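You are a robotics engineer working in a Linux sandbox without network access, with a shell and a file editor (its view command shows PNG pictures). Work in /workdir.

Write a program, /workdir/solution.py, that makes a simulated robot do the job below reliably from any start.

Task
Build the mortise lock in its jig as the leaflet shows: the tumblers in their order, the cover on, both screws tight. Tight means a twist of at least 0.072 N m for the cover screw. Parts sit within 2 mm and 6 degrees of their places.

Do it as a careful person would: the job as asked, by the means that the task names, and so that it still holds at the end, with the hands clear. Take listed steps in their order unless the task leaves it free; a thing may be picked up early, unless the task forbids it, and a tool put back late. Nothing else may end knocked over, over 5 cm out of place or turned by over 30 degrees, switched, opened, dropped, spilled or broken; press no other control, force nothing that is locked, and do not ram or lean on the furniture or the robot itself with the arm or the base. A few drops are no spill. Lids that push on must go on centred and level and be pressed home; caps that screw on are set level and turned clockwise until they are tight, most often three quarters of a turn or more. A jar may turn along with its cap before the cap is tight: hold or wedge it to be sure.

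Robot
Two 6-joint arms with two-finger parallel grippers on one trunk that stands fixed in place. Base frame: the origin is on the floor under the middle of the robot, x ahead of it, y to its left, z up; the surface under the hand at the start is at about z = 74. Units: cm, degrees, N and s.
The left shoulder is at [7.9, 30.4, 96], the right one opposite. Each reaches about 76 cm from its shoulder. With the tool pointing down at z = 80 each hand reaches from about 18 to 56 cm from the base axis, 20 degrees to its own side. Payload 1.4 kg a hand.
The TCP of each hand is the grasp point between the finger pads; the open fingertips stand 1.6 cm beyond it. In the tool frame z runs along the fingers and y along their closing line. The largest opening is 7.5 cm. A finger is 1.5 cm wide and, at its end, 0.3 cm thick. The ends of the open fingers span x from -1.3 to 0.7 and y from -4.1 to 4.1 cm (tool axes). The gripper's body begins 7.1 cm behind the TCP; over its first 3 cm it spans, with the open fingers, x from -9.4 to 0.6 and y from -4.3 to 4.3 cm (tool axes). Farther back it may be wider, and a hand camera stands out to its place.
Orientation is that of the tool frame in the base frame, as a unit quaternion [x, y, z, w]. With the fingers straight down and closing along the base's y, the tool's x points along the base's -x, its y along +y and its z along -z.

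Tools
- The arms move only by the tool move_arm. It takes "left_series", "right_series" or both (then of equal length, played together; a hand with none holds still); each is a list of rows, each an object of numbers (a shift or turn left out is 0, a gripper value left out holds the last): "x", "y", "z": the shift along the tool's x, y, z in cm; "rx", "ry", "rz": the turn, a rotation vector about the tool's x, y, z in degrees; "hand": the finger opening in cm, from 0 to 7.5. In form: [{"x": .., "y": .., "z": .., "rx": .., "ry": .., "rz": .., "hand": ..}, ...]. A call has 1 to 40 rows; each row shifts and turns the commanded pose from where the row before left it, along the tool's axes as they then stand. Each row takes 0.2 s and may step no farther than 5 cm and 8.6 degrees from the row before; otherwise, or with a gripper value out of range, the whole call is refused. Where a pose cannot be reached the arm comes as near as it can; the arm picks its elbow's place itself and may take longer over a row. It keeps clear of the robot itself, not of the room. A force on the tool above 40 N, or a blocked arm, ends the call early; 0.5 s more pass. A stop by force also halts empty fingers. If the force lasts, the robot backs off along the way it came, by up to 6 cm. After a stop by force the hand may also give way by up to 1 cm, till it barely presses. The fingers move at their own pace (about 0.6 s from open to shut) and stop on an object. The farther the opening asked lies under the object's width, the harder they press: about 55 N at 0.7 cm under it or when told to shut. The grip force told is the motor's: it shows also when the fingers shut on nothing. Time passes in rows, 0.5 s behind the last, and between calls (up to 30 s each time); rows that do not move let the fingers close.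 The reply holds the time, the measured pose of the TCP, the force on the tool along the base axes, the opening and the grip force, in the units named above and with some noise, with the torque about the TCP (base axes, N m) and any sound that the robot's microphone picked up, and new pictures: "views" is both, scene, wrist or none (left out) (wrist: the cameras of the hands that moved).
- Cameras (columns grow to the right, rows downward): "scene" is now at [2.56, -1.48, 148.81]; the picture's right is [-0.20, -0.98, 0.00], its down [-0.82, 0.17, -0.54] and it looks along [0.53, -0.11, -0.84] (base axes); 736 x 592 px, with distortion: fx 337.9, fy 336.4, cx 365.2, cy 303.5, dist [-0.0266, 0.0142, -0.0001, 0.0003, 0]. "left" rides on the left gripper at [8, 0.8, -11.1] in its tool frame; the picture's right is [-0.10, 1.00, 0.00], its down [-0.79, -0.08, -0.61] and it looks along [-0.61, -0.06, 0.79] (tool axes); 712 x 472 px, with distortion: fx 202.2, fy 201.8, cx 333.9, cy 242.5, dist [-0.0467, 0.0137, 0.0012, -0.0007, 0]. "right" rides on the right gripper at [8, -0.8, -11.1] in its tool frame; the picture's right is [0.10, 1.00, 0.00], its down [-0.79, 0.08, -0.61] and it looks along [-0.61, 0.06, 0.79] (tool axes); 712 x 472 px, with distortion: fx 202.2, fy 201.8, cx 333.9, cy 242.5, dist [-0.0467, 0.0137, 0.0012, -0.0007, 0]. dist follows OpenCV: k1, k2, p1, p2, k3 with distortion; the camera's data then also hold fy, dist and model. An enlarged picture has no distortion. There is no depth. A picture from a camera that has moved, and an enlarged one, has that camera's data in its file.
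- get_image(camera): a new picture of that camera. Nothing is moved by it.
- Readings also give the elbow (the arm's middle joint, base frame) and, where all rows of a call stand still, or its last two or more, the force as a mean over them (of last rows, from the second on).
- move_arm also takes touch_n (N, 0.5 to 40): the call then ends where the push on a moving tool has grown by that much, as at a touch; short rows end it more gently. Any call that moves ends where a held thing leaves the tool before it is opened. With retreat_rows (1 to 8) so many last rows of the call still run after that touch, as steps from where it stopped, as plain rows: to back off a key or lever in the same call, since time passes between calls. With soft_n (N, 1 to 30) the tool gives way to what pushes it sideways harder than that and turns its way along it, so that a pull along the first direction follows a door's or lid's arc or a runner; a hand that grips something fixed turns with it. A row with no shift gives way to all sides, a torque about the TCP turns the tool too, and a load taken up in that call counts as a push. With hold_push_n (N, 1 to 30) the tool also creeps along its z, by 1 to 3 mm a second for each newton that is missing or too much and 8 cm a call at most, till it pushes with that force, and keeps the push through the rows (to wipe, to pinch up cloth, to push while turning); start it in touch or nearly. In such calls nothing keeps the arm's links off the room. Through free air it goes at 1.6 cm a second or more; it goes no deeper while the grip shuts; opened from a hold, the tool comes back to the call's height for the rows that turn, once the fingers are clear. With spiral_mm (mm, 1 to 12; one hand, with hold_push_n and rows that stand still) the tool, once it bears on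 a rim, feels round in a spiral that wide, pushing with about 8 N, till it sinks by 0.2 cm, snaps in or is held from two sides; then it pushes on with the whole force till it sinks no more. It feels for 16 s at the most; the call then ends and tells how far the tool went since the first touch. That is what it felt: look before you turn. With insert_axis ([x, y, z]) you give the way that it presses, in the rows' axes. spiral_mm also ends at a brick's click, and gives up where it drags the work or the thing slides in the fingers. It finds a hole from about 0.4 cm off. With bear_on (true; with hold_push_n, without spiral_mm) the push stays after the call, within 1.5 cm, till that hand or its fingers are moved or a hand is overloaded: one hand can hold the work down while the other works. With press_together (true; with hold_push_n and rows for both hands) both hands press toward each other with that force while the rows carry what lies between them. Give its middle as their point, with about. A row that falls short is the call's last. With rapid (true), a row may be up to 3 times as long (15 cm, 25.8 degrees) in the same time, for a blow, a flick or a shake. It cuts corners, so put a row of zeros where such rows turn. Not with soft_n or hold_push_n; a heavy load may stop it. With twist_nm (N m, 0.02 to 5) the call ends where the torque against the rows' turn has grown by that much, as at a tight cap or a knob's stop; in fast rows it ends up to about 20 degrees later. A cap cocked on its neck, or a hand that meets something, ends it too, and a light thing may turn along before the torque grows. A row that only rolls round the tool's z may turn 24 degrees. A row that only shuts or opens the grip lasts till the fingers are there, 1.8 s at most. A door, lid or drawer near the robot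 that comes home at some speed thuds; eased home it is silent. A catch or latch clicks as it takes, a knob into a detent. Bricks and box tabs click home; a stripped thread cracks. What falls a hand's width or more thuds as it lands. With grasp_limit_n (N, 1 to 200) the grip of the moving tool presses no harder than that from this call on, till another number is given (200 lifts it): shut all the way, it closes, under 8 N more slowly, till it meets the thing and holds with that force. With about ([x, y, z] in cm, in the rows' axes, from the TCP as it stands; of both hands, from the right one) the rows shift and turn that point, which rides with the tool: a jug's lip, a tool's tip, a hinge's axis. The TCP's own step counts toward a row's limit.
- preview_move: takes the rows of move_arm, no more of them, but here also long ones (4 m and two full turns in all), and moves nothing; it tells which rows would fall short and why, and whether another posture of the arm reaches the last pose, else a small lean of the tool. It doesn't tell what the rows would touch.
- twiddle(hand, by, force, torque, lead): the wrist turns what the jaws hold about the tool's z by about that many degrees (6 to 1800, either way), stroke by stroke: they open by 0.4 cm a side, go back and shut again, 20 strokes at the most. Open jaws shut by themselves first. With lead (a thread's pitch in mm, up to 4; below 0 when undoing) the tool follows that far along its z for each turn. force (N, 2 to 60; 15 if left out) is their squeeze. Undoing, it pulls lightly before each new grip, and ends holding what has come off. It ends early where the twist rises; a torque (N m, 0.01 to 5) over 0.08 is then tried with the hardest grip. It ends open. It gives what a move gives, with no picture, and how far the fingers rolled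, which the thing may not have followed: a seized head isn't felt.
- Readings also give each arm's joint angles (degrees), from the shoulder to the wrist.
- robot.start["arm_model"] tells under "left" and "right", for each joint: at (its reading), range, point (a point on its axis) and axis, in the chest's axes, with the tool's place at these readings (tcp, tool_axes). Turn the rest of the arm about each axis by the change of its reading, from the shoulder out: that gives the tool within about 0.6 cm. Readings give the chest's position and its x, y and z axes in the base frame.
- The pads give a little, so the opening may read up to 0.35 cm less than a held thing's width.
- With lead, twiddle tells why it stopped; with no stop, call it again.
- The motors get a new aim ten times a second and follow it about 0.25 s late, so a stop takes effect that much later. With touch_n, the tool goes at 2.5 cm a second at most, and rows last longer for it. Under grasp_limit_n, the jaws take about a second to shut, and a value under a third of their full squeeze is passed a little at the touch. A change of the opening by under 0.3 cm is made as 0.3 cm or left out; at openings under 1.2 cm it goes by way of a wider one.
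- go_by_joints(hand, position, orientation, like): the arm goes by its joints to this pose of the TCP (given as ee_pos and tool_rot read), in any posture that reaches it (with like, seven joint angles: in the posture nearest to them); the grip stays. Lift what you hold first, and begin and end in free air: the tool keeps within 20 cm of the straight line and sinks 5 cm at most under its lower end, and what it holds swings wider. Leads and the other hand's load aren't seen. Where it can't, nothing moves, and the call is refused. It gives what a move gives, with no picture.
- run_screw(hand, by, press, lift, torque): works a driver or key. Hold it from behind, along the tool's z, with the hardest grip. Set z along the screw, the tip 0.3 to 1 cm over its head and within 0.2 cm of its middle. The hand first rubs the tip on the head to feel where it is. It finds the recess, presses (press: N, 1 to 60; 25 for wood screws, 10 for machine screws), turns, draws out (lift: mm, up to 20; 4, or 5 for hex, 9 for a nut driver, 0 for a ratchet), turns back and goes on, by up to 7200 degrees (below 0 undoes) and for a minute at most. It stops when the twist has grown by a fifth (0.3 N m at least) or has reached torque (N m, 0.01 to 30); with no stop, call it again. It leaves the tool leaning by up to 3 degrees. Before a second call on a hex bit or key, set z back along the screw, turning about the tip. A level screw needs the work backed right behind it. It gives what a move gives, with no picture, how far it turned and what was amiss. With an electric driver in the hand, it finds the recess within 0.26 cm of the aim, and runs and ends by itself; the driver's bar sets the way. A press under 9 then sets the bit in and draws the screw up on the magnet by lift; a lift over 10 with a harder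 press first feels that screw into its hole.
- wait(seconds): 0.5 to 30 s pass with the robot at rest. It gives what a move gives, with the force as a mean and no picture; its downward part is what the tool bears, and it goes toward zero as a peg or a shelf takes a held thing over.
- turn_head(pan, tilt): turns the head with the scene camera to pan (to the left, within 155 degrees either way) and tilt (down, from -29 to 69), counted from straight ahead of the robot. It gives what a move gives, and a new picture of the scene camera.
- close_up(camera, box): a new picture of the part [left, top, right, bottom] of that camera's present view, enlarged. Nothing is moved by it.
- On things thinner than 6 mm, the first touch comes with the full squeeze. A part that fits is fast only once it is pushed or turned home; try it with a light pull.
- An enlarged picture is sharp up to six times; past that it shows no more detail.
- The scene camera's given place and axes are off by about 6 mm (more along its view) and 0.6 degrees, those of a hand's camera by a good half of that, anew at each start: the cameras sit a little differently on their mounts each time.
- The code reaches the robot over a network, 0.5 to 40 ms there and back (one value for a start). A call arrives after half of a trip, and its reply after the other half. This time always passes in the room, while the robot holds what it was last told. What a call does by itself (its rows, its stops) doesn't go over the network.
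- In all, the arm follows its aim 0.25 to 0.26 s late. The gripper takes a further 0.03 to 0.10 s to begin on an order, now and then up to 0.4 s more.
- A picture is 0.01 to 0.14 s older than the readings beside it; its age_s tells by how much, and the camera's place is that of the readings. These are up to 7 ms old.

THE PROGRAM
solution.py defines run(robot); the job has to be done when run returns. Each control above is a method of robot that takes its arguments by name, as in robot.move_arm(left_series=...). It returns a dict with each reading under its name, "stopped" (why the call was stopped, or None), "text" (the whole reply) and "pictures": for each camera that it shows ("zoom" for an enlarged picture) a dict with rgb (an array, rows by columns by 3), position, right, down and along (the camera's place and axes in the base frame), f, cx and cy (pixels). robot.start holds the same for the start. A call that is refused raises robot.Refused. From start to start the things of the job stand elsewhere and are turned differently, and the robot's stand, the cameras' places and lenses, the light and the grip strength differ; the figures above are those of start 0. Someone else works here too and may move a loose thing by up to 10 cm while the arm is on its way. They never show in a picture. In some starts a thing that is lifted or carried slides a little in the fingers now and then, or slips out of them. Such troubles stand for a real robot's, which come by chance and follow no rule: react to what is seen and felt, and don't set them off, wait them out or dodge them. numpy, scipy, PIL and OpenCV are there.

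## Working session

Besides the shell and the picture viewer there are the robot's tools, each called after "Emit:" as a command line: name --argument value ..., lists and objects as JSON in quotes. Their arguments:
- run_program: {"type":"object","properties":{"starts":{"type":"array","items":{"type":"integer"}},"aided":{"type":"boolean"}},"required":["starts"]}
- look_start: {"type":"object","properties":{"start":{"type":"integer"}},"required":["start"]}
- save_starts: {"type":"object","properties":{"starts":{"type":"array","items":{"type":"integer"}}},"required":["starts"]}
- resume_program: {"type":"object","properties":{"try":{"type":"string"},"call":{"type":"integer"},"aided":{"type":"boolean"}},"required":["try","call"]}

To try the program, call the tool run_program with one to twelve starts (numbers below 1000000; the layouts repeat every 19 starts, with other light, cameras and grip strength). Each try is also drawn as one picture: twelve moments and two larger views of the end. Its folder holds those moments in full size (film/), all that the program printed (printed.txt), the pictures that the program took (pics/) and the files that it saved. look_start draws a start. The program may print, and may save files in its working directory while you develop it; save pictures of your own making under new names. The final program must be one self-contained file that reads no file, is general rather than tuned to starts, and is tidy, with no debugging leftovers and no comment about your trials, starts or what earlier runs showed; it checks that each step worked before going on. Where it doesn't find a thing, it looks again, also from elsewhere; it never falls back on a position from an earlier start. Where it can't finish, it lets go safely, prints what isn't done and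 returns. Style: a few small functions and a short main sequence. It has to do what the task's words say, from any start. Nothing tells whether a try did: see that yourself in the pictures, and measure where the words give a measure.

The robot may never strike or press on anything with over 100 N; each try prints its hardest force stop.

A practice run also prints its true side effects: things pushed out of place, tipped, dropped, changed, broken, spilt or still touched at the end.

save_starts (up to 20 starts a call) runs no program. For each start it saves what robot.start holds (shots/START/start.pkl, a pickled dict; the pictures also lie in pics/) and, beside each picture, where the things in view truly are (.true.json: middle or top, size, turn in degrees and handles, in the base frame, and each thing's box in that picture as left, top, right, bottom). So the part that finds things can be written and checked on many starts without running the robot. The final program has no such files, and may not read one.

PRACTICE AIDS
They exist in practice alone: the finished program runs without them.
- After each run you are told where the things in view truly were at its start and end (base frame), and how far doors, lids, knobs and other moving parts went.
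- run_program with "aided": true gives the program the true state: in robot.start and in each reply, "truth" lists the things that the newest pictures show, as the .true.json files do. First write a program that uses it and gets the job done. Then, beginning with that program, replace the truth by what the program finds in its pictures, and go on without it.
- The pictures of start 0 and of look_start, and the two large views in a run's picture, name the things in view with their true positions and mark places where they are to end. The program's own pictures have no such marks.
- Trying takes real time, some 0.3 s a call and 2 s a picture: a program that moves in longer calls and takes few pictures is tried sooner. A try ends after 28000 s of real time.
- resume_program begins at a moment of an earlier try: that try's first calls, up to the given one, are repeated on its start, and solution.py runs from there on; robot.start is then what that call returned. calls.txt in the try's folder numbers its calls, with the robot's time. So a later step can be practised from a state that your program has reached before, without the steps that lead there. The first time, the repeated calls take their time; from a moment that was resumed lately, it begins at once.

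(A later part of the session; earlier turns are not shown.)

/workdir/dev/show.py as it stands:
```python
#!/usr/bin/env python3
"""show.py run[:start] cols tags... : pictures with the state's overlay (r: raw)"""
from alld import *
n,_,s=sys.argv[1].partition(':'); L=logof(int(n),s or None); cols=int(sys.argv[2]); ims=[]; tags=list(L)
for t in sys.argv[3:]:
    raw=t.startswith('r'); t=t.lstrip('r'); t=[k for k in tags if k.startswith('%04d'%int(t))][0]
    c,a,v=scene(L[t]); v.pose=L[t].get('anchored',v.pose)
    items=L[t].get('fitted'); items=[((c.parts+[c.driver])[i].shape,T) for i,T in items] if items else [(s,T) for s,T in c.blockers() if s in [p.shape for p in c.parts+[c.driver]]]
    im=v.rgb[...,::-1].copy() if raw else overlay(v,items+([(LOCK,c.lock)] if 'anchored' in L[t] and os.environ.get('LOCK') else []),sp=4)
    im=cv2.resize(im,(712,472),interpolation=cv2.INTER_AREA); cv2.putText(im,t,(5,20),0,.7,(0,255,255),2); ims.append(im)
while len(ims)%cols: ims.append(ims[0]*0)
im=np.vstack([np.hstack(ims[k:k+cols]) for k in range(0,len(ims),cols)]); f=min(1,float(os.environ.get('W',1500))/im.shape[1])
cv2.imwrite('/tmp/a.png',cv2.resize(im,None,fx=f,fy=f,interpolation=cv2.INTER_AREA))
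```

```bash
cd /workdir/dev; cat v_arm.py v_cell.py
```

```text
# ---------------------------------------------------------------- the arms

PLAY = np.array([0.25, 0.9, 0.2, 0.15, 0.2, 0.15])  # how far friction makes each joint trail its command
TAKE_UP = np.array([1, 10, 3, 1, 1, 1])  # how much of that builds up for each degree that it turns
GIVE = np.array([0.5, 0.75, 0.75, 4.6, 4.6, 4.6])  # how many degrees each joint yields to 1 N m
RUN_UP = np.array([0.7, -2, -1, 1.3, 1.3, 1.3])
TUCKED = np.array([0, 0, 95, 80, 90, 0])
BERTH = 4.5  # the gap that the arms keep between them, to begin with
# What an arm's readings miss: joint offsets, give per N m, the gripper's seat, the shoulder's place.
USUAL_ERRORS = np.r_[np.zeros(6), 0, 0.08, 0.03, 0.45, 0.2, 0, np.zeros(9)]
ERROR_SPREAD = np.r_[np.full(6, 2.0), 0.01, 0.04, 0.05, 0.3, 0.3, 0.01, np.full(3, 0.1), np.full(3, 0.3), 2, 2, 0.2]


class Arm:
    """One arm with its camera. Poses are true ones, as far as the arm's errors are known."""

    def __init__(self, robot, side):
        self.robot, self.side, self.lens = robot, side, robot.start['pictures'][side]
        self.chain = Chain(robot.start['arm_model'][side], np.array(robot.start['chest position']))
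        self.read(robot.start)
        self.command, self.errors, self.fixes = self.q, USUAL_ERRORS, []
        self.eye = self.mount = inv(self.chain.pose(self.q)) @ camera_pose(self.lens)
        self.parked = TUCKED + np.eye(6)[0] * np.sign(self.chain.points[0, 1]) * 80
        _, shoulder, elbow, wrist, motor, _ = self.chain.points
        lines = np.linspace(shoulder, elbow, 6)[1:], np.linspace(elbow, wrist, 6), np.array([motor, motor - 3 * self.chain.axes[4]])
        self.limbs = [np.insert(line, 3, radius, 1) for line, radius in zip(lines, (4.5, 4.5, 3.7))]
        self.shells = [Shape(np.vstack([box(-r, r, -r, r, -r, r) * 0.88 + p for *p, r in limb[[0, -1]]])) for limb in self.limbs]
        self.load = []  # the shape in the fingers, with its pose in the tool frame
        self.other, self.berth = None, BERTH

    def read(self, reply):
        T = shift(*reply[self.side + '_ee_pos'])
        T[:3, :3] = Rotation.from_quat(reply[self.side + '_tool_rot']).as_matrix()
        self.take_pose(T, self.chain.angles(reply[self.side + '_joint angles']))
        self.width = reply[self.side + '_gripper_width']

    def take_pose(self, T, coarse):
        """Note the joint angles for a reading of the tool's pose, which is finer than theirs."""
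        fine = self.chain.solve(T, coarse, 8)
        self.q = fine if np.isfinite(fine).all() else coarse

    def drive(self, rows, **options):
        """Play rows. Both arms take in the readings, for an arm at rest creeps too."""
        self.reply = self.robot.move_arm(**{self.side + '_series': rows}, **options)
        self.read(self.reply)
        self.other.read(self.reply)

    @property
    def tip(self):
        """The point that is steered with care: the pinch of the fingers, or the bit of a held driver."""
        return next((held @ TIP for shape, held in self.load if shape is DRIVER), PINCH)

    def bend(self, q, errors):
        return errors[:6] + errors[6:12] * self.chain.torques(q)

    def links(self, q=None, errors=None):
        q, errors = self.q if q is None else q, self.errors if errors is None else errors
        return shift(*errors[18:]) @ self.chain.links(q + self.bend(q, errors))

    def tool_at(self, links, errors=None):
        return links[..., 5, :, :] @ self.chain.tool @ as_pose((self.errors if errors is None else errors)[12:18])

    def tool(self, q=None, errors=None):
        return self.tool_at(self.links(q, errors), errors)

    def joints_for(self, T, near=None, spare=0):
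        q = self.chain.solve(shift(*-self.errors[18:]) @ T @ inv(as_pose(self.errors[12:18])), near, spare)
        return q - self.bend(q - self.bend(q, self.errors), self.errors)

    def learn(self, seen):
        """Take in that the tool is now seen at this pose, and explain all such sightings by the arm's errors."""
        self.fixes.append((self.q, inv(seen)))
        q, undo = map(np.array, zip(*self.fixes))

        def misfit(x):
            miss = as_six(undo @ self.tool(q, USUAL_ERRORS + x * ERROR_SPREAD)) / np.repeat([0.08, 0.2], 3)
            return np.r_[(miss / (1 + miss ** 2 / 9) ** 0.25).ravel(), x]
        self.errors = USUAL_ERRORS + least_squares(misfit, (self.errors - USUAL_ERRORS) / ERROR_SPREAD, ftol=1e-4).x * ERROR_SPREAD

    def nudge(self, seen):
        """Take in where the fingertips are seen, for the moves near here."""
        self.errors = self.errors + np.r_[np.zeros(18), ((seen - self.tool()) @ PINCH)[:3, 3]]

    def hand(self, T=None):
        """The gripper's shapes, placed."""
        T = self.tool() if T is None else T
        return [(FINGERS[0], T @ shift(y=self.width / 2)), (FINGERS[1], T @ shift(y=-self.width / 2)), (PALM, T)]

    def body(self, q=None):
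        """All of the arm's shapes and its load, placed."""
        links = self.links(q)
        T = self.tool_at(links)
        return [*self.hand(T), (CAMERA, T), *zip(self.shells, links[1:]), *[(shape, T @ held) for shape, held in self.load]]

    def balls(self, q, width=None, loaded=True):
        """The gripper, the limbs and the load as balls, for each of a stack of joint angles."""
        links = self.links(q)
        T, limbs = self.tool_at(links), [carry(links[..., k, :, :], limb) for k, limb in enumerate(self.limbs, 1)]
        load = [carry(T @ held, shape.points) for shape, held in self.load * loaded]
        return np.concatenate([carry(T, gripper_balls(self.width if width is None else width)), *limbs, *load], -2)

    def follow(self, path, hand=None, touching=False, **options):
        """Lead the joints through path, a row for each entry, commanding them ahead by their play."""
        lead, last, rows = np.clip(self.command - self.q, -PLAY, PLAY), self.q, []
        for q in path:
            lead, last = np.clip(lead + TAKE_UP * (q - last), -PLAY, PLAY), q
            rows += self.rows(self.command, q + lead)
            self.command = q + lead
        if hand is not None:
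            rows[0]['hand'] = float(hand)
        for i in range(0, len(rows), 40):
            self.drive(rows[i:i + 40], **options)
            crowded = 'meet the other arm' in self.reply['text']
            if crowded or self.reply['stopped']:
                say('  BLOCKED',self.reply['text'][:700]) # DEBUG
                self.command, self.berth = self.q, self.berth + 1.5 * crowded
                raise Setback('the %s arm was stopped: %s' % (self.side, self.reply['stopped'] or 'the other one is near'))
        if not touching:
            self.command = self.q + lead

    def rows(self, a, b):
        step = as_six(inv(self.chain.pose(a)) @ self.chain.pose(b))
        if norm(step[:3]) > 4.8 or norm(step[3:]) > 8.3 or np.abs(b - a).max() > 10:
            return self.rows(a, (a + b) / 2) + self.rows((a + b) / 2, b)
        return [dict(zip(('x', 'y', 'z', 'rx', 'ry', 'rz'), map(float, step)))]

    def glide(self, *stops, pace=3.5, **options):
        """Go through joint angles in turn, easing out of the start and into the end; pace is in cm a row."""
        stops = np.array([self.q, *stops])
        fine = np.vstack([np.linspace(a, b, 12, endpoint=False) for a, b in zip(stops, stops[1:])] + [stops[-1]])
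        T = self.chain.pose(fine)
        steps = as_six(inv(T[:-1]) @ T[1:])
        way = np.r_[0, np.cumsum(np.maximum(np.linalg.norm(steps[:, :3], axis=1), np.linalg.norm(steps[:, 3:], axis=1) / 1.8))]
        t = np.linspace(0, 1, int(1.25 * way[-1] / pace) + 3)[1:]
        t = way[-1] * (t + t * t * (3 - 2 * t)) / 2
        self.follow(np.stack([np.interp(t, way, joint) for joint in fine.T], 1), **options)

    def reach(self, T):
        q = self.joints_for(T, self.q, 4.5)
        if not np.isfinite(q).all():
            raise Setback('the %s arm cannot reach there' % self.side)
        return q

    def move(self, T, pace=1.0, **options):
        """A short, nearly straight move of the tool."""
        self.glide(self.reach(T), pace=pace, **options)

    def lift(self, height, **options):
        """Straight up or, where the joints don't allow that, up by the shoulder alone."""
        q = self.joints_for(shift(z=height) @ self.tool(), self.q, 4.5)
        self.glide(q if np.isfinite(q).all() else self.q + np.eye(6)[1] * height / self.levers()[1, 2], pace=1.0, **options)

    def levers(self):
        """How the tip moves for a degree of each joint."""
        T, axes, points = self.chain.joints(self.q)
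        return np.radians(np.cross(axes, (T @ self.tip)[:3, 3] - points))

    def settle(self, T, sideways, upright, above=0.0, tries=6):
        """Come to rest with the tip this near to a pose, or above it on the arc along which the shoulder lowers it there.

        The joints stick, so each try begins with a run-up that leaves their friction the same. Tells whether it got there.
        """
        for gain in [1] + [0.55] * (tries - 1) + [0]:
            miss, arc = ((T - self.tool()) @ self.tip)[:3, 3], self.levers()[1]
            aside = miss[:2] - (above > 0) * arc[:2] * miss[2] / arc[2]
            if not gain or norm(aside) < sideways and abs(miss[2] + above) < upright and norm(rotvec(inv(T) @ self.tool())) < 1.2:
                return norm(aside) < 2 * sideways
            goal = self.q + gain * (self.reach(shift(*arc * above / arc[2]) @ T) - self.q)
            self.follow(goal + np.outer([1, 1, 0.7, 0.45, 0.25, 0.1, 0], RUN_UP))

    def press(self, *stages, sink=0.0):
        """Sink by the shoulder alone, then aim at each pose in turn while pushing with the force that goes with it."""
        levers = self.levers()
        stops = [self.q - np.eye(6)[1] * sink / levers[1, 2]]
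        stops += [self.reach(T) + GIVE * np.degrees(levers @ force) / 100 for T, force in stages]
        ramps = [np.linspace(a, b, 5)[1:] for a, b in zip(stops, stops[1:])]
        self.follow(np.vstack([np.linspace(self.q, stops[0], int(abs(sink) / 0.65) + 2)[1:], stops[0], *ramps]), touching=True)

    def bear(self, weight):
        """Have the joints carry that much more weight at the tip from now on."""
        self.press((self.tool(), (0, 0, weight)))
        self.command = self.q

    def grip(self, width, force=200):
        self.drive([{'hand': float(width)}], grasp_limit_n=force)

    def look(self, point, radius):
        """An enlarged picture of what lies within radius of a point."""
        frame = frame_around(self.lens, apply(inv(self.tool() @ self.eye), point), radius)
        picture = self.robot.close_up(camera=self.side, box=frame)['pictures']['zoom']
        self.take_pose(camera_pose(picture) @ inv(self.mount), self.q)
        return View(picture, self.tool() @ self.eye)


class Setback(Exception):
    """A step did not come off."""


def gripper_balls(width):
    return BALLS[:, :4] + np.multiply.outer(width, np.outer(BALLS[:, 4], [0, 1, 0, 0]))


def frame_around(lens, point, radius):
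    """The part of a camera's picture that shows the surroundings of a point given in its own frame."""
    flat, size = point[:2] / max(point[2], 1), np.array(lens['rgb'].shape[1::-1])
    flat = flat * np.polyval([lens['dist'][1], lens['dist'][0], 1], min(flat @ flat, 3))
    half = size / 2 / np.clip(size[1] / 2 * point[2] / radius / lens['f'], 1.1, 6)
    middle = np.clip(flat * lens['f'] + [lens['cx'], lens['cy']], half, size - half)
    return [int(v) for v in np.r_[middle - half, middle + half]]


# ---------------------------------------------------------------- the bench and getting about on it

class Cell:
    """The two arms and what is known of the bench. Places count from where the head saw the lock."""

    def __init__(self, robot):
        self.robot, self.arms, self.parts = robot, (Arm(robot, 'left'), Arm(robot, 'right')), kit()
        self.lock = self.leaflet = self.rack = self.top = None
        self.stand = np.eye(4)
        self.driver = Part('driver', DRIVER, shift(z=15.6), 6.65, driver_grips(), [(0, 0, -1)], opening=3.3)
        self.cover, self.screws, self.rests = self.parts[-3], self.parts[-2:], []
        self.arms[0].other, self.arms[1].other = self.arms[::-1]

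    def things(self, but=None):
        """The placed shapes of all that stands on the bench."""
        placed = [(LOCK, self.lock), (LEAFLET, self.leaflet), (RACK, self.rack),
                  *[(p.shape, p.pose) for p in [*self.parts, self.driver] if p is not but]]
        return [(shape, T) for shape, T in placed if T is not None]

    def seats(self, part):
        return self.lock @ part.seat @ part.same

    def over_lock(self, point):
        return (np.abs(apply(inv(self.lock), point)[:2]) < (6, 10)).all()

    def behind_stand(self, point, cameras):
        """For each of some camera poses, whether the robot's own stand hides the surroundings of a point from it."""
        return STAND.hides(apply(inv(self.stand), cameras[:, :3, 3]), apply(inv(self.stand), point - [1, 0, 0]))

    def obstacles(self, but=None, ground=TABLE):
        return [(STAND, self.stand), (TABLETOP, shift(z=min(ground, BOARD + 0.3))), *self.rests, *self.things(but)]

    def blockers(self, but=None):
        """All that may hide a part from a camera."""
        return [(shape, T) for shape, T in self.things(but) + self.arms[0].body() + self.arms[1].body()
                if but is None or T is not but.pose]


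def room(cell, arm, q, others):
    """How clear of the bench's things, and with a wider berth of the other arm's shapes, the arm is at each q."""
    balls, berth = arm.balls(q), max(arm.berth, arm.other.berth)
    return np.minimum(clearance(cell.obstacles(), balls, 4.0), clearance(others, balls, berth + 4) - berth)


def exits(arm, q):
    """Ways out of a posture towards the tucked one, each with its cost and two stops."""
    inward, T = np.array([0, 1, 1, 1, 1, 0]), arm.tool(q)
    backed = arm.joints_for(np.array([shift(z=6) @ T, T @ shift(z=-9)]), q, 4.5)
    return [(cost + share, p, p + share * inward * (TUCKED - p))
            for cost, p, shares in [(0, q, (0, 0.2, 0.5, 1)), *[(0.8, p, (0.3, 1)) for p in backed if np.isfinite(p).all()]]
            for share in shares]


def route(cell, arm, goal, others):
    """Stops that lead the arm to the goal, drawn in no more than the things in the way call for; or None.

    A load stays over the bench if there is a way for that.
    """
    second_best = None
    for (_, *out), (_, *back) in sorted(product(exits(arm, arm.q), exits(arm, goal)), key=lambda ways: ways[0][0] + ways[1][0]):
        stops = np.array([arm.q, *out, *back[::-1], goal])
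        path = np.vstack([np.linspace(p, q, int(np.abs(q - p).max() / 3) + 2) for p, q in zip(stops, stops[1:])])
        tips = arm.tool(path)[:, :3, 3]
        overhang = arm.load and tips[:, 0].min() < min(tips[0, 0], tips[-1, 0], cell.lock[0, 3] - 19) - 1
        if overhang and second_best is not None:
            continue
        balls = arm.balls(path)
        gaps, apart = clearance(cell.obstacles(), balls, 3.0), clearance(others, balls, max(arm.berth, arm.other.berth) + 1.5)
        needed = np.min([gaps[k] - 0.3 + 0.1 * np.linalg.norm(tips - tips[k], axis=1) for k in (0, -1)], 0)
        if (gaps >= np.minimum(needed, 2.5)).all() and apart.min() > min(apart[0], apart[-1]) - 1:
            if not overhang:
                return stops[1:]
            second_best = stops[1:]
    return second_best


def travel(cell, arm, goal, hand=None):
    """Take the arm to these joint angles; the other arm makes way if it has to."""
    other = arm.other
    if not np.isfinite(goal).all():
        raise Setback('the %s arm cannot reach there' % arm.side)
    stops = route(cell, arm, goal, other.body()) if room(cell, arm, goal, other.body()) > 0 else None
    if stops is None:
        away = route(cell, other, other.parked, arm.body())
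        if away is not None:
            other.glide(*away)
        stops = route(cell, arm, goal, other.body())
    if stops is None:
        raise Setback('the %s arm finds no free way' % arm.side)
    arm.glide(*stops, hand=hand)
    if np.abs(arm.q - goal).max() > 3:
        arm.glide(goal)


def park(cell):
    for arm in cell.arms:
        if np.abs(arm.q - arm.parked).max() > 5:
            travel(cell, arm, arm.parked)


def viewpoints(cell, arm, point, distances, margin, others):
    """Joint angles at which the arm is clear of everything and its camera has the point in view beyond the fingers."""
    spots = np.array([apply(arm.eye, d * np.array([u, v, 1]) / norm([u, v, 1]))
                      for u, v, d in product((-0.6, 0, 0.6), (-0.7, -0.35), distances)])
    T = np.array([tool_pose(point, yaw, tilt) for yaw, tilt in product(range(-150, 151, 20), range(-15, 61, 15))])
    q = arm.joints_for((T[:, None] @ np.array([shift(*-spot) for spot in spots])).reshape(-1, 4, 4))
    q = np.vstack([arm.q, q[np.isfinite(q).all(1)]])
    seen = apply(inv(arm.tool() @ arm.eye), point)
    good = np.r_[abs(seen[0]) < 0.8 * seen[2] and -0.85 < seen[1] / seen[2] < -0.25, np.ones(len(q) - 1, bool)]
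    return q[good & (room(cell, arm, q, others) > margin) & ~cell.behind_stand(point, arm.tool(q) @ arm.eye)]


def find_fixtures(cell, masks):
    """Note where the survey shows the lock, which is screwed down, and the leaflet and the driver's rack, which are not."""
    for name, shape in ('lock', LOCK), ('leaflet', LEAFLET_FOOT), ('rack', RACK_BLOCK):
        if name != 'lock' or cell.lock is None:
            found = detect(cell.top, masks, shape, turned(most=60), TABLE, (1, 1, 0.01, 0.05, 0.05, 10))
            if found and found[0][0] > 0.8:
                setattr(cell, name, found[0][1])
        if getattr(cell, name) is None:
            raise Setback('the %s is not to be seen' % name)
    if not any(shape is DRIVER for arm in cell.arms for shape, _ in arm.load):
        cell.driver.pose = cell.rack @ cell.driver.seat


def take_stock(cell):
    """Survey the bench with the head, and note where the fixtures and the loose parts are: the plain ones first."""
    park(cell)
    top = cell.top = survey(cell.robot)
    masks = on_table(top)
    find_fixtures(cell, masks)
    loose = sorted((p for p in cell.parts if not p.done), key=lambda p: -p.shape.radius)
    for part in loose:
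        part.pose = None
    known = [*cell.things(), (OUT_OF_REACH, shift(z=TABLE))]
    for screws, (least, rim) in product((False, True), ((SURE, 8), (SURE, 3), (SURE - 0.15, 8), (LIKELY, 3))):
        free = without(top, masks, known, rim)
        if screws:
            cell.rests = white_rests(top, without(top, masks, known, 8))
            free = without(top, free, cell.rests, 4)
        for part in [p for p in loose if p.pose is None and (p.shape is SCREW) == screws]:
            found = sightings(top, free, part, part.level, part.tumbled or least == LIKELY)
            if found and found[0][0] > least:
                say('  stock',part.name,'%.2f'%found[0][0]) if least<SURE else 0 # DEBUG
                part.pose = found[0][1]
                free, masks = (without(top, m, [(part.shape, part.pose)]) for m in (free, masks))


def view_of_lock(cell, arm, point, radius, reach=0.0):
    """A picture near the lock whose camera pose is set right by the lock in it, and how well the lock was found."""
    view, lock = arm.look(point, radius), [(LOCK, cell.lock), *[(COVER, cell.cover.pose)] * cell.cover.done]
    blockers = [(shape, T) for shape, T in cell.blockers() if shape not in dict(lock)]
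    scope = dict(rolls=range(-6, 7, 2), zooms=np.arange(0.88, 1.13, 0.04)) if reach else {}
    M, quality = locate([view], lock, shift(*point), np.repeat([0.2 + reach / 2, 0.3 + reach], 3), blockers, reach + 0.6,
                        spread=4 + 2 * reach, **scope)
    view.pose = inv(M) @ view.pose
    return view, quality


def find_fingers(arm):
    """Correct the camera's place on the hand by how it sees the open fingers."""
    T = arm.tool()
    view = arm.look(T[:3, 3], 4.5)
    fits = [locate([view], arm.hand()[:2], T, np.full(6, 0.5), (), 1.0, spread=6, zooms=(zoom,)) for zoom in np.arange(0.91, 1.1, 0.03)]
    M, quality = max(fits, key=lambda f: f[1])
    if quality < 0.25:
        raise Setback('the %s camera does not see its fingers' % arm.side)
    arm.eye = inv(M @ T) @ view.pose


def calibrate(cell, arm):
    """Learn the arm's errors from looks at the lock in postures as unlike as can be."""
    middle, other = cell.lock[:3, 3], arm.other
    q = viewpoints(cell, arm, middle, (23, 28), 3.9, other.body(other.parked))
    q = q[(arm.tool(q) @ arm.eye)[:, 2, 3] > middle[2] + 17]
    apart = -np.abs(q - np.median(q, 0)).sum(1)
    for k in range(9):
        goal = q[np.argmax(apart)]
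        apart = np.minimum(apart if k else np.inf, np.linalg.norm((q - goal) * [3, 2, 2, 2, 1.5, 0.7], axis=1))
        travel(cell, arm, goal, hand=6)
        if k == 0:
            find_fingers(arm)
        view, quality = view_of_lock(cell, arm, middle, 12, 2 if arm.fixes else 6)
        if quality > 0.6:
            arm.learn(view.pose @ inv(arm.eye))
        if len(arm.fixes) == 7:
            break
    if len(arm.fixes) < 4:
        raise Setback('the %s camera does not find the lock' % arm.side)
    cell.stand = shift(*np.mean([(inv(undo) - a.chain.pose(q))[:3, 3] for a in cell.arms for q, undo in a.fixes], 0))
```

```bash
cd /workdir/dev; cat v_kit.py v_case.py v_parts.py v_chain.py
```

```text
# ---------------------------------------------------------------- the parts

ALONG, ACROSS, ANY = (0, 180), (90, 270), range(0, 360, 15)  # headings of the hand on a part
SPARE = 3  # grasps of this rank only serve to move a part about on the bench


class Part:
    """A part of the lock.

    seat is its pose in the lock, and entry how far above that it first meets what guides it in.
    """

    def __init__(self, name, shape, seat, entry, grips, bases=None, raised=0.0, same=(np.eye(4),), opening=1.0, drop=0.22):
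        self.name, self.shape, self.seat, self.entry, self.grips = name, shape, seat, entry, grips
        self.bases, self.same = shape.bases if bases is None else np.array(bases, float), np.array(same)
        self.raised, self.opening, self.drop = raised, opening, drop
        self.level, self.squeeze = TABLE + 0.25 + 1.3 * (raised > 0), 200 if shape.radius > 8 or shape is SCREW else 30
        self.push = 1.2 if shape is SCREW else 3.5  # how hard it is pressed in
        self.blur = 0.5 if shape is SPRING else 0.17 + 0.012 * shape.radius  # how far off its seat it may seem to be
        self.looks = SCREW_GLINT if shape is SCREW else shape
        self.pose = self.origin = self.goal = None
        self.done = self.tight = self.tumbled = False
        self.flops, self.decoys = [], []  # grasps that did not work out, and poses at which it was sought in vain

    @cached_property
    def grasps(self):
        """Tool poses on the part at which the fingers keep clear of the rest of it, their widths, and their ranks."""
        G, widths, ranks = map(np.array, zip(*self.grips, *spare_grips(self.shape) * (len(self.bases) > 1)))
        free = clearance([(self.shape, np.eye(4))], carry(G, gripper_balls(widths + 0.4)), 0.3) > 0.1
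        return G[free], widths[free], ranks[free]

    @property
    def middle(self):
        return apply(self.pose, self.shape.middle)

    @property
    def upright(self):
        return np.argmax(self.bases @ -self.pose[2, :3]) == 0


def grips(*places, first=0):
    """Grasps at places (x, y, height of the fingertips, headings of the hand, width) on a part, ranked in this order."""
    rises = {tilt: 0.3 * np.cos(np.radians(tilt)) + 0.56 * abs(np.sin(np.radians(tilt))) for tilt in range(-60, 61, 6)}
    return [(tool_pose((x, y, tip + rises[tilt]), heading, tilt) @ inv(PINCH), width, rank)
            for rank, (x, y, tip, headings, width) in enumerate(places, first) for heading, tilt in product(headings, rises)]


def spare_grips(shape):
    """Grasps across each piece of a shape, from all round."""
    return [(shift(*(cloud.min(0) + cloud.max(0)) / 2) @ across @ turn(x=flip) @ turn(y=tilt) @ inv(PINCH), width, SPARE)
            for cloud, *_ in shape.clouds for width, across in zip(np.ptp(cloud, axis=0), (turn(z=90), np.eye(4), turn(x=90)))
            for flip, tilt in product((0, 180), range(0, 360, 12)) if 0.35 < width < 4]


def hub_grips(width, *tips):
    return grips(*[(0, 0, tip, ANY, width) for tip in tips])


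def screw_grips():
    """Grasps on a screw's head with its tip towards the hand's camera, and spare ones for a screw that lies."""
    spare = grips((1.3, 0, 0, ALONG, 0.92), (0.9, 0, 0, ACROSS, 1.8), first=SPARE)
    spare += grips((1.1, 0, 0, (25, 155, 205, 335), 1.6), (0.9, 0, 0, (55, 125, 235, 305), 1.9), first=SPARE + 4)
    return [(tool_pose((0, 0, 1.56), 0, tilt) @ shift(0.25, 0, -0.03) @ inv(PINCH), 0.92, 0) for tilt in range(42, 63, 2)] + [
        (turn(y=-80) @ shift(z=-0.03) @ G, width, rank) for G, width, rank in spare]


def driver_grips():
    return [(tool_pose((0, 0, -depth), 0, tilt), 4.2, 0) for depth, tilt in product((3.5, 5), range(0, 91, 3))]


def kit():
    """The parts in the leaflet's order."""
    return [
        Part('switch', SWITCH, shift(-1.2, -7.4), 0.4, grips((0, 0, 0.6, ALONG, 1.0), (0, 0, 0.6, ACROSS, 2.0)), drop=0.32),
        Part('motor', MOTOR, shift(-2.7, 2.2), 0.4, grips((0.1, 0, 0.55, ALONG, 1.8), (0, 0, 0.55, ACROSS, 2.8)), drop=0.32),
        Part('latch', LATCH, shift(-3.1, 5.8), 1.83, grips(*[(x, 0, 0.12, ALONG, 0.69) for x in (1.1, 1.6, 2.1)],
                                                           (-1.2, 0, 0.3, ALONG, 2.4), (4.6, 0, 0.75, ACROSS, 0.39))),
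        Part('spring', SPRING, shift(3.17, 5.8), 1.5, grips((0, 0, 0.42, ALONG, 1.2)), [(0, 0, -1), (1, 0, 0)],
             same=(np.eye(4), turn(z=180)), opening=0.4, drop=0.5),
        Part('follower', FOLLOWER, shift(1, 1.6, -0.35) @ turn(z=2), 0.6, hub_grips(2.27, 1.0, 1.2), drop=0.35),
        Part('cam', CAM, shift(-2.4, -1), 1.6, hub_grips(1.6, 0.7, 0.85)),
        Part('rocker', ROCKER, shift(3.4, -1.2), 1.6, hub_grips(1.49, 0.7, 0.85)),
        Part('deadbolt', DEADBOLT, shift(-3.04, -4.6), 2.25,
             grips((-0.6, 0, 0.8, ALONG, 3.4), (-0.35, 0, 0.8, ALONG, 3.4), (-1.7, 0, 0.55, ACROSS, 3.4))),
        *[Part(name + ' tumbler', tumbler(neck, colour), shift(2.2, -4.6, z), 2.25 - z, grips((-3, 0, -0.12, ALONG, 2.2)),
               [(0, 0, -1)], raised=0.8, drop=min(0.65, 1.38 - z))
          for name, colour, neck, z in (('brass', 'gold', 0.35, 0.3), ('black', 'black', 0, 0.6), ('steel', 'steel', -0.35, 0.9))],
        Part('cover', COVER, shift(z=1.6), 0.65, grips((1, 1.6, 0.4, ANY, 2.68)), [(0, 0, -1)], raised=0.8),
        *[Part(name + ' screw', SCREW, shift(x, y, 1.05), 0.75, screw_grips(), [(0.985, 0, -0.174)], same=turned(), drop=0.45)
          for name, (x, y) in zip(('left', 'right'), SCREW_HOLES)]]


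# ---------------------------------------------------------------- the lock
# The lock's frame lies in the middle of the case's floor: x to the back wall, y to the latch end, z up.

def rounded(x0, x1, y0, y1, r):
    middles = (x1 - r, y1 - r), (x0 + r, y1 - r), (x0 + r, y0 + r), (x1 - r, y0 + r)
    return [(x + r * np.cos(a), y + r * np.sin(a))
            for k, (x, y) in enumerate(middles) for a in np.linspace(k, k + 1, 4) * np.pi / 2]


def pocket(x, y, a, b, wall):
    return box(x - a - wall, x + a + wall, y - b - wall, y + b + wall, 0, 0.4), box(x - a, x + a, y - b, y + b, 0, 0.4)


def pin(x, y, r, height):
    return lathe(x, y, (r, 0), (r, height - 0.7 * r), (0.62 * r, height), sides=16)


SCREW_HOLES = (-3.8, 7.9), (3.8, -7.9)
CASE = Shape(
    box(-5.2, 4.9, -8.8, 8.8, -0.25, 0), box(4.65, 4.9, -8.8, 8.8, 0, 1.6),
    box(-4.9, 4.9, 8.55, 8.8, 0, 1.6), box(-4.9, 4.9, -8.8, -8.55, 0, 1.6),
    *[box(-4.9, -4.65, a, b, 0, 1.6) for a, b in ((-8.8, -6.35), (-2.85, 4.55), (7.05, 8.8))],
    *[box(-5.2, -4.9, a, b, -0.25, 1.83) for a, b in ((-11.8, -6.35), (-2.85, 4.55), (7.05, 11.8))],
    pocket(-2.7, 2.2, 1.45, 0.95, 0.2), pocket(-1.2, -7.4, 1.05, 0.55, 0.17),
    (disc(1, 1.6, 1.2, 0, 0.25), disc(1, 1.6, 0.86, 0, 0.25)),
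    *[box(0.2, 1.15, y - 0.3, y + 0.3, 0, 0.7) for y in (5.1, 6.5)],
    *[box(2.2, 4.2, y - 0.15, y + 0.15, 0, 0.35) for y in (5.0, 6.6)],
    *[(disc(x, y, 0.55, 0, 1.62), disc(x, y, 0.23, 0.5, 1.62)) for x, y in SCREW_HOLES],
    pin(3.7, 7.8, 0.3, 2.25), pin(2.2, -4.6, 0.3, 2.25), pin(3.4, -1.2, 0.3, 1.6), pin(-2.4, -1, 0.3, 1.6),
    *[pin(x, y, 0.145, 0.75) for x, y in ((-2.95, -2.2), (-1.85, -2.2), (2.85, 0.8), (3.95, 0.8))])
JIG = Shape(
    plate(rounded(-6.2, 6.2, -13.2, 13.2, 0.5), -1.05, -0.27),
    *[disc(x, y, 0.38, -0.27, -0.07, 8) for x in (-2.5, 5) for y in (-11.8, 11.8)], box(4.97, 5.77, -9.67, 9.67, -0.27, 0.5),
    *[box(-4, 5.77, s * 8.88, s * 9.67, -0.27, 0.5) for s in (-1, 1)],
    *[box(-6.02, -5.27, s * 8, s * 11.6, -0.27, 0.53) for s in (-1, 1)], colours='grey ' * 5 + 'blue')

TABLE, BOARD, FLOOR = 74.0, 74.5, 75.05  # heights of the mat, the blue boards and the case's floor


def sticker(x0, x1, y0, y1, z):
    return box(x0, x1, y0, y1, z, z + 0.002)


def tumbler(neck, colour):
    outline = [(x, s * y) for x, y in ((-4.4, 0.6), (-4, 1.1), (-2, 1.1), (0, 0.8), (0.4, 0.69), (0.69, 0.4), (0.8, 0))
               for s in (-1, 1)]
    z = 0.278, 0.28
    return Shape((plate(outline, *z), disc(0, 0, 0.335, *z, 16), box(-3.73, -2.98, -0.365, 0.365, *z),
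                  box(-2.98, -2.5, neck - 0.15, neck + 0.15, *z), box(-2.5, -1.8, -0.6, 0.6, *z)), colours=colour)


SWITCH = Shape(box(-1, 1, -0.5, 0.5, 0, 1.3), box(-0.8, -0.4, -0.2, 0.2, 1.3, 1.43), colours='green red')
MOTOR = Shape(plate(rounded(-0.2, 1.4, -0.9, 0.9, 0.15), 0, 1.3), plate(rounded(-1.4, -0.2, -0.89, 0.89, 0.22), 0, 1.16),
              disc(0.8, 0, 0.3, 1.3, 1.42, 12), sticker(-1.15, -0.45, -0.6, 0.6, 1.16), colours='steel black gold white')
LATCH = Shape(np.array([(x, y, z) for y in (-1.2, 1.2) for x, z in ((0, 0), (0, 1.45), (-2.18, 1.45), (-3.3, 0.2), (-3.3, 0))]),
              box(0, 4.41, -0.345, 0.345, 0, 0.64), box(4.41, 4.8, -1, 1, 0, 1.35), colours='gold grey')
SPRING = Shape(rod((0.6, -1.4), (0.6, 1.4)) + [0, 0, 0.6], colours='dark')
FOLLOWER = Shape(disc(0, 0, 1.135, 0.6, 1.85), disc(0, 0, 0.8, 0, 0.6),
                 (lathe(0, 0, (0.8, 1.85), (0.8, 2.11), (0.715, 2.2)), box(-0.5, 0.5, -0.5, 0.5, 2.19, 2.2)),
                 plate([(-0.48, 1), (0.48, 1), (0.215, 3.58), (-0.215, 3.58)], 1.13, 1.65), colours='gold')
CAM = Shape((disc(0, 0, 0.8, 0, 1.43), disc(0, 0, 0.335, 0, 1.43, 12)), box(-0.33, 0.33, -1.8, -0.7, 0, 0.61), colours='red')
ROCKER = Shape((disc(0, 0, 0.745, 0, 1.43), disc(0, 0, 0.335, 0, 1.43, 12)),
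               plate([(-0.33, 0.65), (0.33, 0.65), (0.3, 2.71), (0, 3), (-0.3, 2.71)], 0, 0.5), colours='dark')
DEADBOLT = Shape(box(-3.4, 0, -1.7, 1.7, 0, 1.47), box(1.61, 2.11, -0.25, 0.25, 0.27, 1.45),
                 (box(0, 6.4, -1.5, 1.5, 0.268, 0.27), box(4.86, 5.88, -0.33, 0.33, 0.268, 0.27)))
COVER = Shape((plate(rounded(-4.88, 4.9, -8.8, 8.8, 0.33), 0.198, 0.2),
               *[disc(x, y, r, 0.198, 0.2, 12) for (x, y), r in zip([*SCREW_HOLES, (3.7, 7.8), (2.2, -4.6)], (0.3, 0.3, 0.34, 0.34))]),
              (disc(1, 1.6, 1.34, 0.2, 1.39), disc(1, 1.6, 0.835, 0.2, 1.39)), sticker(-3.42, -1.01, -6.02, -1, 0.2),
              colours='grey grey white')
# A screw that lies on the bench looks thinner than it is, for its flanks mirror the ground.
SCREW, SCREW_GLINT = (Shape(lathe(0, 0, (shank - 0.06, 0), (shank, 0.1), (shank, 1.4), sides=12), disc(0, 0, head, 1.4, 1.76, 12))
                      for shank, head in ((0.235, 0.44), (0.2, 0.37)))
RECESS = 0, 0, 1.76  # the mouth of a screw's recess
RACK_BLOCK = Shape(box(-3.5, 3.5, -13.7, 5.3, -7, 0), colours='gold')
LOCK = Shape(*JIG.clouds[:1], *CASE.clouds, *JIG.clouds[1:], colours=' '.join(JIG.colours[:1] + CASE.colours + JIG.colours[1:]))
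STAND, TABLETOP = Shape(box(-20, 17, -45, 45, 79, 86.5)), Shape(box(0, 120, -120, 120, -70, 0))
OUT_OF_REACH = Shape(box(73, 120, -120, 120, 0, 0.1))

# The driver's frame lies in its top, the rack's in the mouth of the driver's hole.
TIP = shift(z=-22.25)
BIT = Shape(disc(0, 0, 0.335, -19.85, -13.4, 12), lathe(0, 0, (0.295, -19.85), (0.295, -21.55), (0.07, -22.25), sides=12))
DRIVER = Shape(np.vstack([plate(rounded(-2.1, 2.1, -2.1, 2.1, 0.6), -10.3, -0.45), plate(rounded(-1.7, 1.7, -1.7, 1.7, 0.25), -10.75, 0)]),
               lathe(0, 0, (1.43, -10.75), (1.43, -12.6), (0.65, -13.4)), *BIT.clouds,
               box(-3.05, 2.05, -0.38, 0.38, -12.18, -11.34), *[box(-1.3, 1.3, y, y + 0.002, -9.38, -2.97) for y in (-2.102, 2.1)],
               colours='red black grey grey red black')
RACK = Shape((box(-3.5, 3.5, -13.7, 5.3, -7, 0), disc(0, 0, 0.52, -6, 0, 12)),
             lathe(0, -8.2, (1, 2.3), (1.6, 10), (1.16, 12.5), sides=12), colours='gold')
LEAFLET_FOOT = Shape(apply(turn(y=31), box(0, 0.3, -21, 21, 0, 5)) + [0, 0, 0.2])
LEAFLET = Shape(apply(turn(y=31), box(0, 0.3, -21, 21, 0, 30)) + [0, 0, 0.2], box(0, 19, -21, 21, 0, 0.3))

# The gripper, in the tool frame. A finger is given by cuts (z, x0, x1, y0, y1); its y counts from its pad.
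FINGER_CUTS = np.array([(-5, -9.4, 0.45, 0.3, 2.4), (-3, -6, 0.44, 0.11, 1.54), (-1.14, -3.3, 0.44, 0.05, 0.76), (1.6, -0.72, 0.4, 0.01, 0.28)])
FINGERS = [Shape(*[np.vstack([box(*cut[1:], cut[0], cut[0])[::2] for cut in FINGER_CUTS[k:k + 2]]) * [1, s, 1] for k in range(3)])
           for s in (1, -1)]
PALM = Shape(box(-9.6, 0.5, -4.5, 4.5, -8.2, -5), disc(-4.4, 0, 3.2, -27, -8.2, 8))
CAMERA = Shape(np.vstack([box(7, 9.8, -2, 2, -13.1, -10.3), box(-2, -1, -1, 1, -13, -11)]))
PINCH = shift(-0.15, 0, 1.3)

# For keeping clear of things the gripper is a set of balls (x, y, z, radius, share of the opening).
BALLS = np.array([
    *[(x, s * y, z, 0.13, s / 2) for z, count in [*product((1.47, -1.14, -2, -3, -4, -5), [5]), *product(np.arange(1.3, -1, -0.17), [2])]
      for x0, x1, y0, y1 in [[np.interp(z, FINGER_CUTS[:, 0], column) for column in FINGER_CUTS.T[1:]]]
      for x, y, s in product(np.linspace(x0 + 0.15, x1 - 0.12, count), (y0 + 0.13, y1 - 0.13), (1, -1))],
    *[(x, y, -6.6, 1.9, 0) for x, y in product((-8.3, -5.8, -3.3, -0.8), (-3.3, 0, 3.3))],
    *[(-4.4, 0, z, 3.6, 0) for z in (-10, -14, -18, -22, -25)], (4, 0, -12, 1.2, 0), (8.4, -0.8, -11.7, 1.7, 0), (8.4, 0.8, -11.7, 1.7, 0)])


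# ---------------------------------------------------------------- kinematics

DOWN = turn(y=180)


def tool_pose(point, yaw, tilt):
    """The tool with a level closing line, its camera behind it as it heads along yaw, its tip tilted forward."""
    return shift(*point) @ turn(z=yaw) @ turn(y=-tilt) @ DOWN


class Chain:
    """An arm's six joints. Every method takes stacks of joint angles or poses as well."""

    def __init__(self, model, chest):
        limits, points, axes = (np.delete(np.array(model[key], float), 2, 0) for key in ('range', 'point', 'axis'))
        self.sense = np.where([1, 0, 0, 0, 1, 1], np.sign(axes[0, 2]), 1)
        self.at = self.angles(model['at'])
        self.low, self.high = np.r_[-110, limits[1:, 0] + [5, 28, 5, 5, 5]], np.r_[110, limits[1:, 1] - 5]
        self.points, self.axes = points + chest, axes * (self.sense / np.linalg.norm(axes, axis=1))[:, None]
        self.tool = shift(*(np.array(model['tcp']) + chest))
        self.tool[:3, :3] = Rotation.from_matrix(np.array(model['tool_axes']).T).as_matrix()
        self.twists = np.zeros((6, 4, 4))
        self.twists[:, :3, :3] = np.cross(np.eye(3), self.axes[:, None])
        self.twists[:, :3, 3] = np.cross(self.points, self.axes)

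    def angles(self, reading):
        """Joint readings, counted the same way round on both arms."""
        middle = np.array([0, 0, 0, 0, 90, 0])
        return middle + self.sense * (np.delete(reading, 2) - middle)

    def links(self, q):
        a = np.radians(q - self.at)[..., None, None]
        M = np.eye(4) + np.sin(a) * self.twists + (1 - np.cos(a)) * (self.twists @ self.twists)
        for i in range(1, 6):
            M[..., i, :, :] = M[..., i - 1, :, :] @ M[..., i, :, :]
        return M

    def pose(self, q):
        return self.links(q)[..., 5, :, :] @ self.tool

    def joints(self, q):
        """The tool's pose, and each joint's axis and a point on it."""
        M = self.links(q)
        axes, points = ((M[..., :3, :3] @ v[..., None])[..., 0] for v in (self.axes, self.points))
        return M[..., 5, :, :] @ self.tool, axes, points + M[..., :3, 3]

    def torques(self, q):
        """Roughly what the arm's own weight puts on each joint, in N m."""
        T, axes, p = self.joints(q)
        hand = (T @ [-3.5, 0, -11, 1])[..., None, :3]
        middles = np.concatenate([p[..., :1, :], (p[..., 1:4, :] + p[..., 2:5, :]) / 2, p[..., 5:, :], hand], -2)
        masses = np.triu(np.tile([0, 1.4, 1.0, 0.45, 0.4, 0.75], (6, 1)))
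        levers = masses @ middles - masses.sum(1)[:, None] * p
        return (axes * np.cross(levers, [0, 0, -0.0981])).sum(-1)

    def solve(self, T, q=None, spare=0):
        """Joint angles (near q, if given) that give the pose, using up spare degrees of their margins; else NaN."""
        if q is None:
            away = (T @ [-4.4, 0, -16.6, 1])[..., :2] - self.points[0, :2]
            heading = np.degrees(np.arctan2(away[..., 1], away[..., 0]))
            roll = wrap(heading - np.degrees(np.arctan2(-T[..., 0, 1], T[..., 1, 1])))
            q = np.stack(np.broadcast_arrays(heading, 35.0, 95.0, 40.0, 90.0, roll), -1)
        weight = np.array([1, 1, 1, 0.35, 0.35, 0.35])
        for _ in range(24):
            U, axes, points = self.joints(q)
            miss = np.concatenate([(T - U)[..., :3, 3], rotvec(T @ inv(U))], -1) * weight
            if np.abs(miss).max() < 0.001:
                break
            J = np.concatenate([np.radians(np.cross(axes, U[..., None, :3, 3] - points)), axes], -1) * weight
            step = np.linalg.solve(J @ J.swapaxes(-1, -2) + 1e-4 * np.eye(6), J @ miss[..., None])[..., 0]
            q = np.clip(q + step / np.maximum(1, np.abs(step).max(-1, keepdims=True) / 25), self.low - spare, self.high + spare)
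        return np.where(np.abs(miss).max(-1, keepdims=True) < 0.01, q, np.nan)
```

```bash
cd /workdir/dev; ./lg 056_start118 "^left_\|^right_\|^right j\|^chest\|guesses\|post_obs" | sed -n '/driver/,$p' | cut -c1-220 | head -120; ls ../runs/056_start118/p_06[3-9]* ../runs/056_start118/p_07*
```

```text
637 ===== driver
639 refine 0639r q .80 [-.19 -.49 -.05 -.37 -.15 -.2 ]
641 refine 0641r q .83 [.06 .06 -.18 -.16 -.15 .98]
644 grip 0 4.19 52.6
645 draw [.23 .07 .42] [.11 -.52 -.07] [-.3, .3, -5.4] [.03, .04, -.01]
646 draw [.3 .05 2.36] [.16 -1.25 -.03] [.0, .0, -4.5] [.01, .02, .02]
647 draw [.26 .02 3.92] [.09 -.78 -.08] [-4.4, .5, -4.7] [.05, .04, -.01]
648 draw [.27 .04 5.61] [-.02 -.51 .24] [-.1, .0, -3.8] [.02, .0, .02]
649 draw [.52 -.12 8.11] [-.03 -.97 -.12] [-7.5, .0, -5.7] [-.02, -.12, .0]
650 refine 0650r q .84 [.03 .01 .05 -.02 -.69 -.01]
654 refine 0654r q .85 [. .01 -. .07 .02 .01]
657 settle 53,-5,116 45,3,122 26,5,110
658 lock 0658l q .74 [.06 -.22 .58 -.5 .18 .06]
660 lock 0660l q .76 [.14 -.4 -.28 -.02 -.62 .06]
660 refine 0658l,0660l q .88 [-.24 .01 .13 -.09 .77 -.06]
660 refine 0658l,0660l q .88 [-.24 .01 .13 -.09 .77 -.06]
660 refine 0658l,0660l q .65 [.01 -.02 .12 -.63 -.76 . ]
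660 refine 0658l,0660l q .84 [.01 -.01 .19 -.08 -1.5 .11]
660 refine 0658l,0660l q .84 [.01 -.01 -.05 -.44 -1.58 .11]
660 refine 0658l,0660l q .55 [. -.01 .02 .52 -1.4 .07]
660 refine 0658l,0660l q .84 [.02 -.01 -.29 -1.47 -2.15 .08]
660 screw [-3.75 7.87 .86 -1.47 -2.15 .08] [ -3.16 -.01 -3.68 .03 -135.12 .09]
662 settle 24,45,69 14,9,40
665 drive True 3 [-.24 .03 -1.09] [-.84 .69 1.81] [-1.7, .5, 12.2]
668 refine 0668r q .83 [-.05 . .04 . .48 -. ]
670 settle 28,22,169 18,35,150
671 lock 0671l q .51 [.68 .06 -.53 -.67 .61 -.35]
673 lock 0673l q .52 [-.44 .5 .48 -.44 -.76 -.37]
673 refine 0671l,0673l q .84 [.56 .35 -.65 -1.47 -.16 -.13]
673 refine 0671l,0673l q .67 [1.26 -.06 -1.14 -1.03 .65 .01]
673 refine 0671l,0673l q .73 [.05 -.01 -.04 .63 2.74 . ]
673 refine 0671l,0673l q .60 [.08 .03 -.21 -1.61 3.77 .01]
673 refine 0671l,0673l q .52 [-.07 .05 -.03 -3.12 -1.62 -.01]
673 refine 0671l,0673l q .53 [-.07 .06 -.26 -3.27 -2.07 .03]
673 refine 0671l,0673l q .53 [-.08 .04 -.27 -4.52 -.6 -.02]
673 screw [-3.79 7.9 .36 .62 2.74 . ] [ -3.21 -. -3.67 . -134.64 .02]
677 refine 0677r q .84 [.06 -.01 -.04 -.1 -.64 .02]
679 settle 8,22,96 35,16,149
680 lock 0680l q .60 [-.56 -.11 .06 -.27 -.02 .13]
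682 lock 0682l q .68 [-.46 -.39 .1 -1.22 -.4 .1 ]
682 refine 0680l,0682l q .77 [-.21 .32 .54 -.69 .52 -.06]
682 refine 0680l,0682l q .77 [-.21 .32 .54 -.69 .52 -.06]
682 refine 0680l,0682l q .70 [.07 -.01 .09 -1.29 2.05 .04]
682 refine 0680l,0682l q .72 [.06 .08 -.09 -4.06 2.61 .12]
682 refine 0680l,0682l q .63 [.05 .04 -.14 -3.05 1.47 . ]
682 refine 0680l,0682l q .48 [.05 .13 -.19 -6.33 1.93 .08]
682 refine 0680l,0682l q .73 [.07 .09 -.59 -4.23 2.08 .1 ]
682 screw [3.83 -7.88 .57 -4.24 2.07 .1 ] [ -3.14 -.01 -3.69 -.02 -135.28 .07]
685 settle 12,-4,16 39,20,53 20,2,46
688 drive True 3 [-.28 -.05 -1.03] [-.92 1.1 2.4 ] [-.5, .4, 11.2]
691 refine 0691r q .84 [-. -. . .03 -.01 .02]
693 settle 62,11,185 34,17,125
694 lock 0694l q .67 [.07 -.32 .59 -1.13 -.54 .26]
696 lock 0696l q .46 [-.02 -.26 .33 -2.55 .02 -.39]
697 lock 0697l q .83 [.72 -.33 .3 -2.36 -.16 -.77]
697 refine 0694l,0697l q .81 [.12 .12 .09 -.46 .77 -.1 ]
697 refine 0694l,0697l q .81 [.12 .12 .09 -.46 .77 -.1 ]
697 refine 0694l,0697l q .73 [.05 .02 -.04 -.17 2.9 -.02]
697 refine 0694l,0697l q .62 [.06 .04 -.24 -1.92 2.41 .02]
697 refine 0694l,0697l q .41 [.01 .08 -.07 -4.22 .07 .03]
697 refine 0694l,0697l q .40 [-.01 .11 -.29 -6.01 -.74 -. ]
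697 refine 0694l,0697l q .42 [.09 .18 -.3 -6.43 .38 -. ]
697 screw [3.8 -7.88 .36 -.17 2.9 -.03] [ -3.15 -.01 -3.7 -.01 -135.29 .05]
700 refine 0700r q .80 [-.03 .01 .02 .16 .16 .04]
700 refine rack q .83 [-.19 -.16 .2 -.46 -.12 -.65]
705 settle 26,-3,97 10,6,95 -18,1,21 17,-12,40
706 rack [.14 -.08 -1.33]
707 lower [.16 .04 4.78] [-.07 -.17 .33]
708 lower [.26 .05 3.55] [-.04 -.33 .21]
709 lower [.18 . 2.14] [.16 -.34 .05]
710 lower [.12 .09 .19] [.17 .27 .16]
711 lower [.15 .05 -.07] [.15 .02 .16]
713 grip 7.5 7.47 .1
714 ===== end
../runs/056_start118/p_0631r.jpg
../runs/056_start118/p_0632l.jpg
../runs/056_start118/p_0636r.jpg
../runs/056_start118/p_0637l.jpg
../runs/056_start118/p_0639r.jpg
../runs/056_start118/p_0641r.jpg
../runs/056_start118/p_0650r.jpg
../runs/056_start118/p_0654r.jpg
../runs/056_start118/p_0658l.jpg
../runs/056_start118/p_0660l.jpg
../runs/056_start118/p_0668r.jpg
../runs/056_start118/p_0671l.jpg
../runs/056_start118/p_0673l.jpg
../runs/056_start118/p_0677r.jpg
../runs/056_start118/p_0680l.jpg
../runs/056_start118/p_0682l.jpg
../runs/056_start118/p_0691r.jpg
../runs/056_start118/p_0694l.jpg
../runs/056_start118/p_0696l.jpg
../runs/056_start118/p_0697l.jpg
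../runs/056_start118/p_0700r.jpg
```

```bash
cd /workdir/dev; ./show.py 056:118 2 r660 r673 r682 r697
```

```text
(no output)
```

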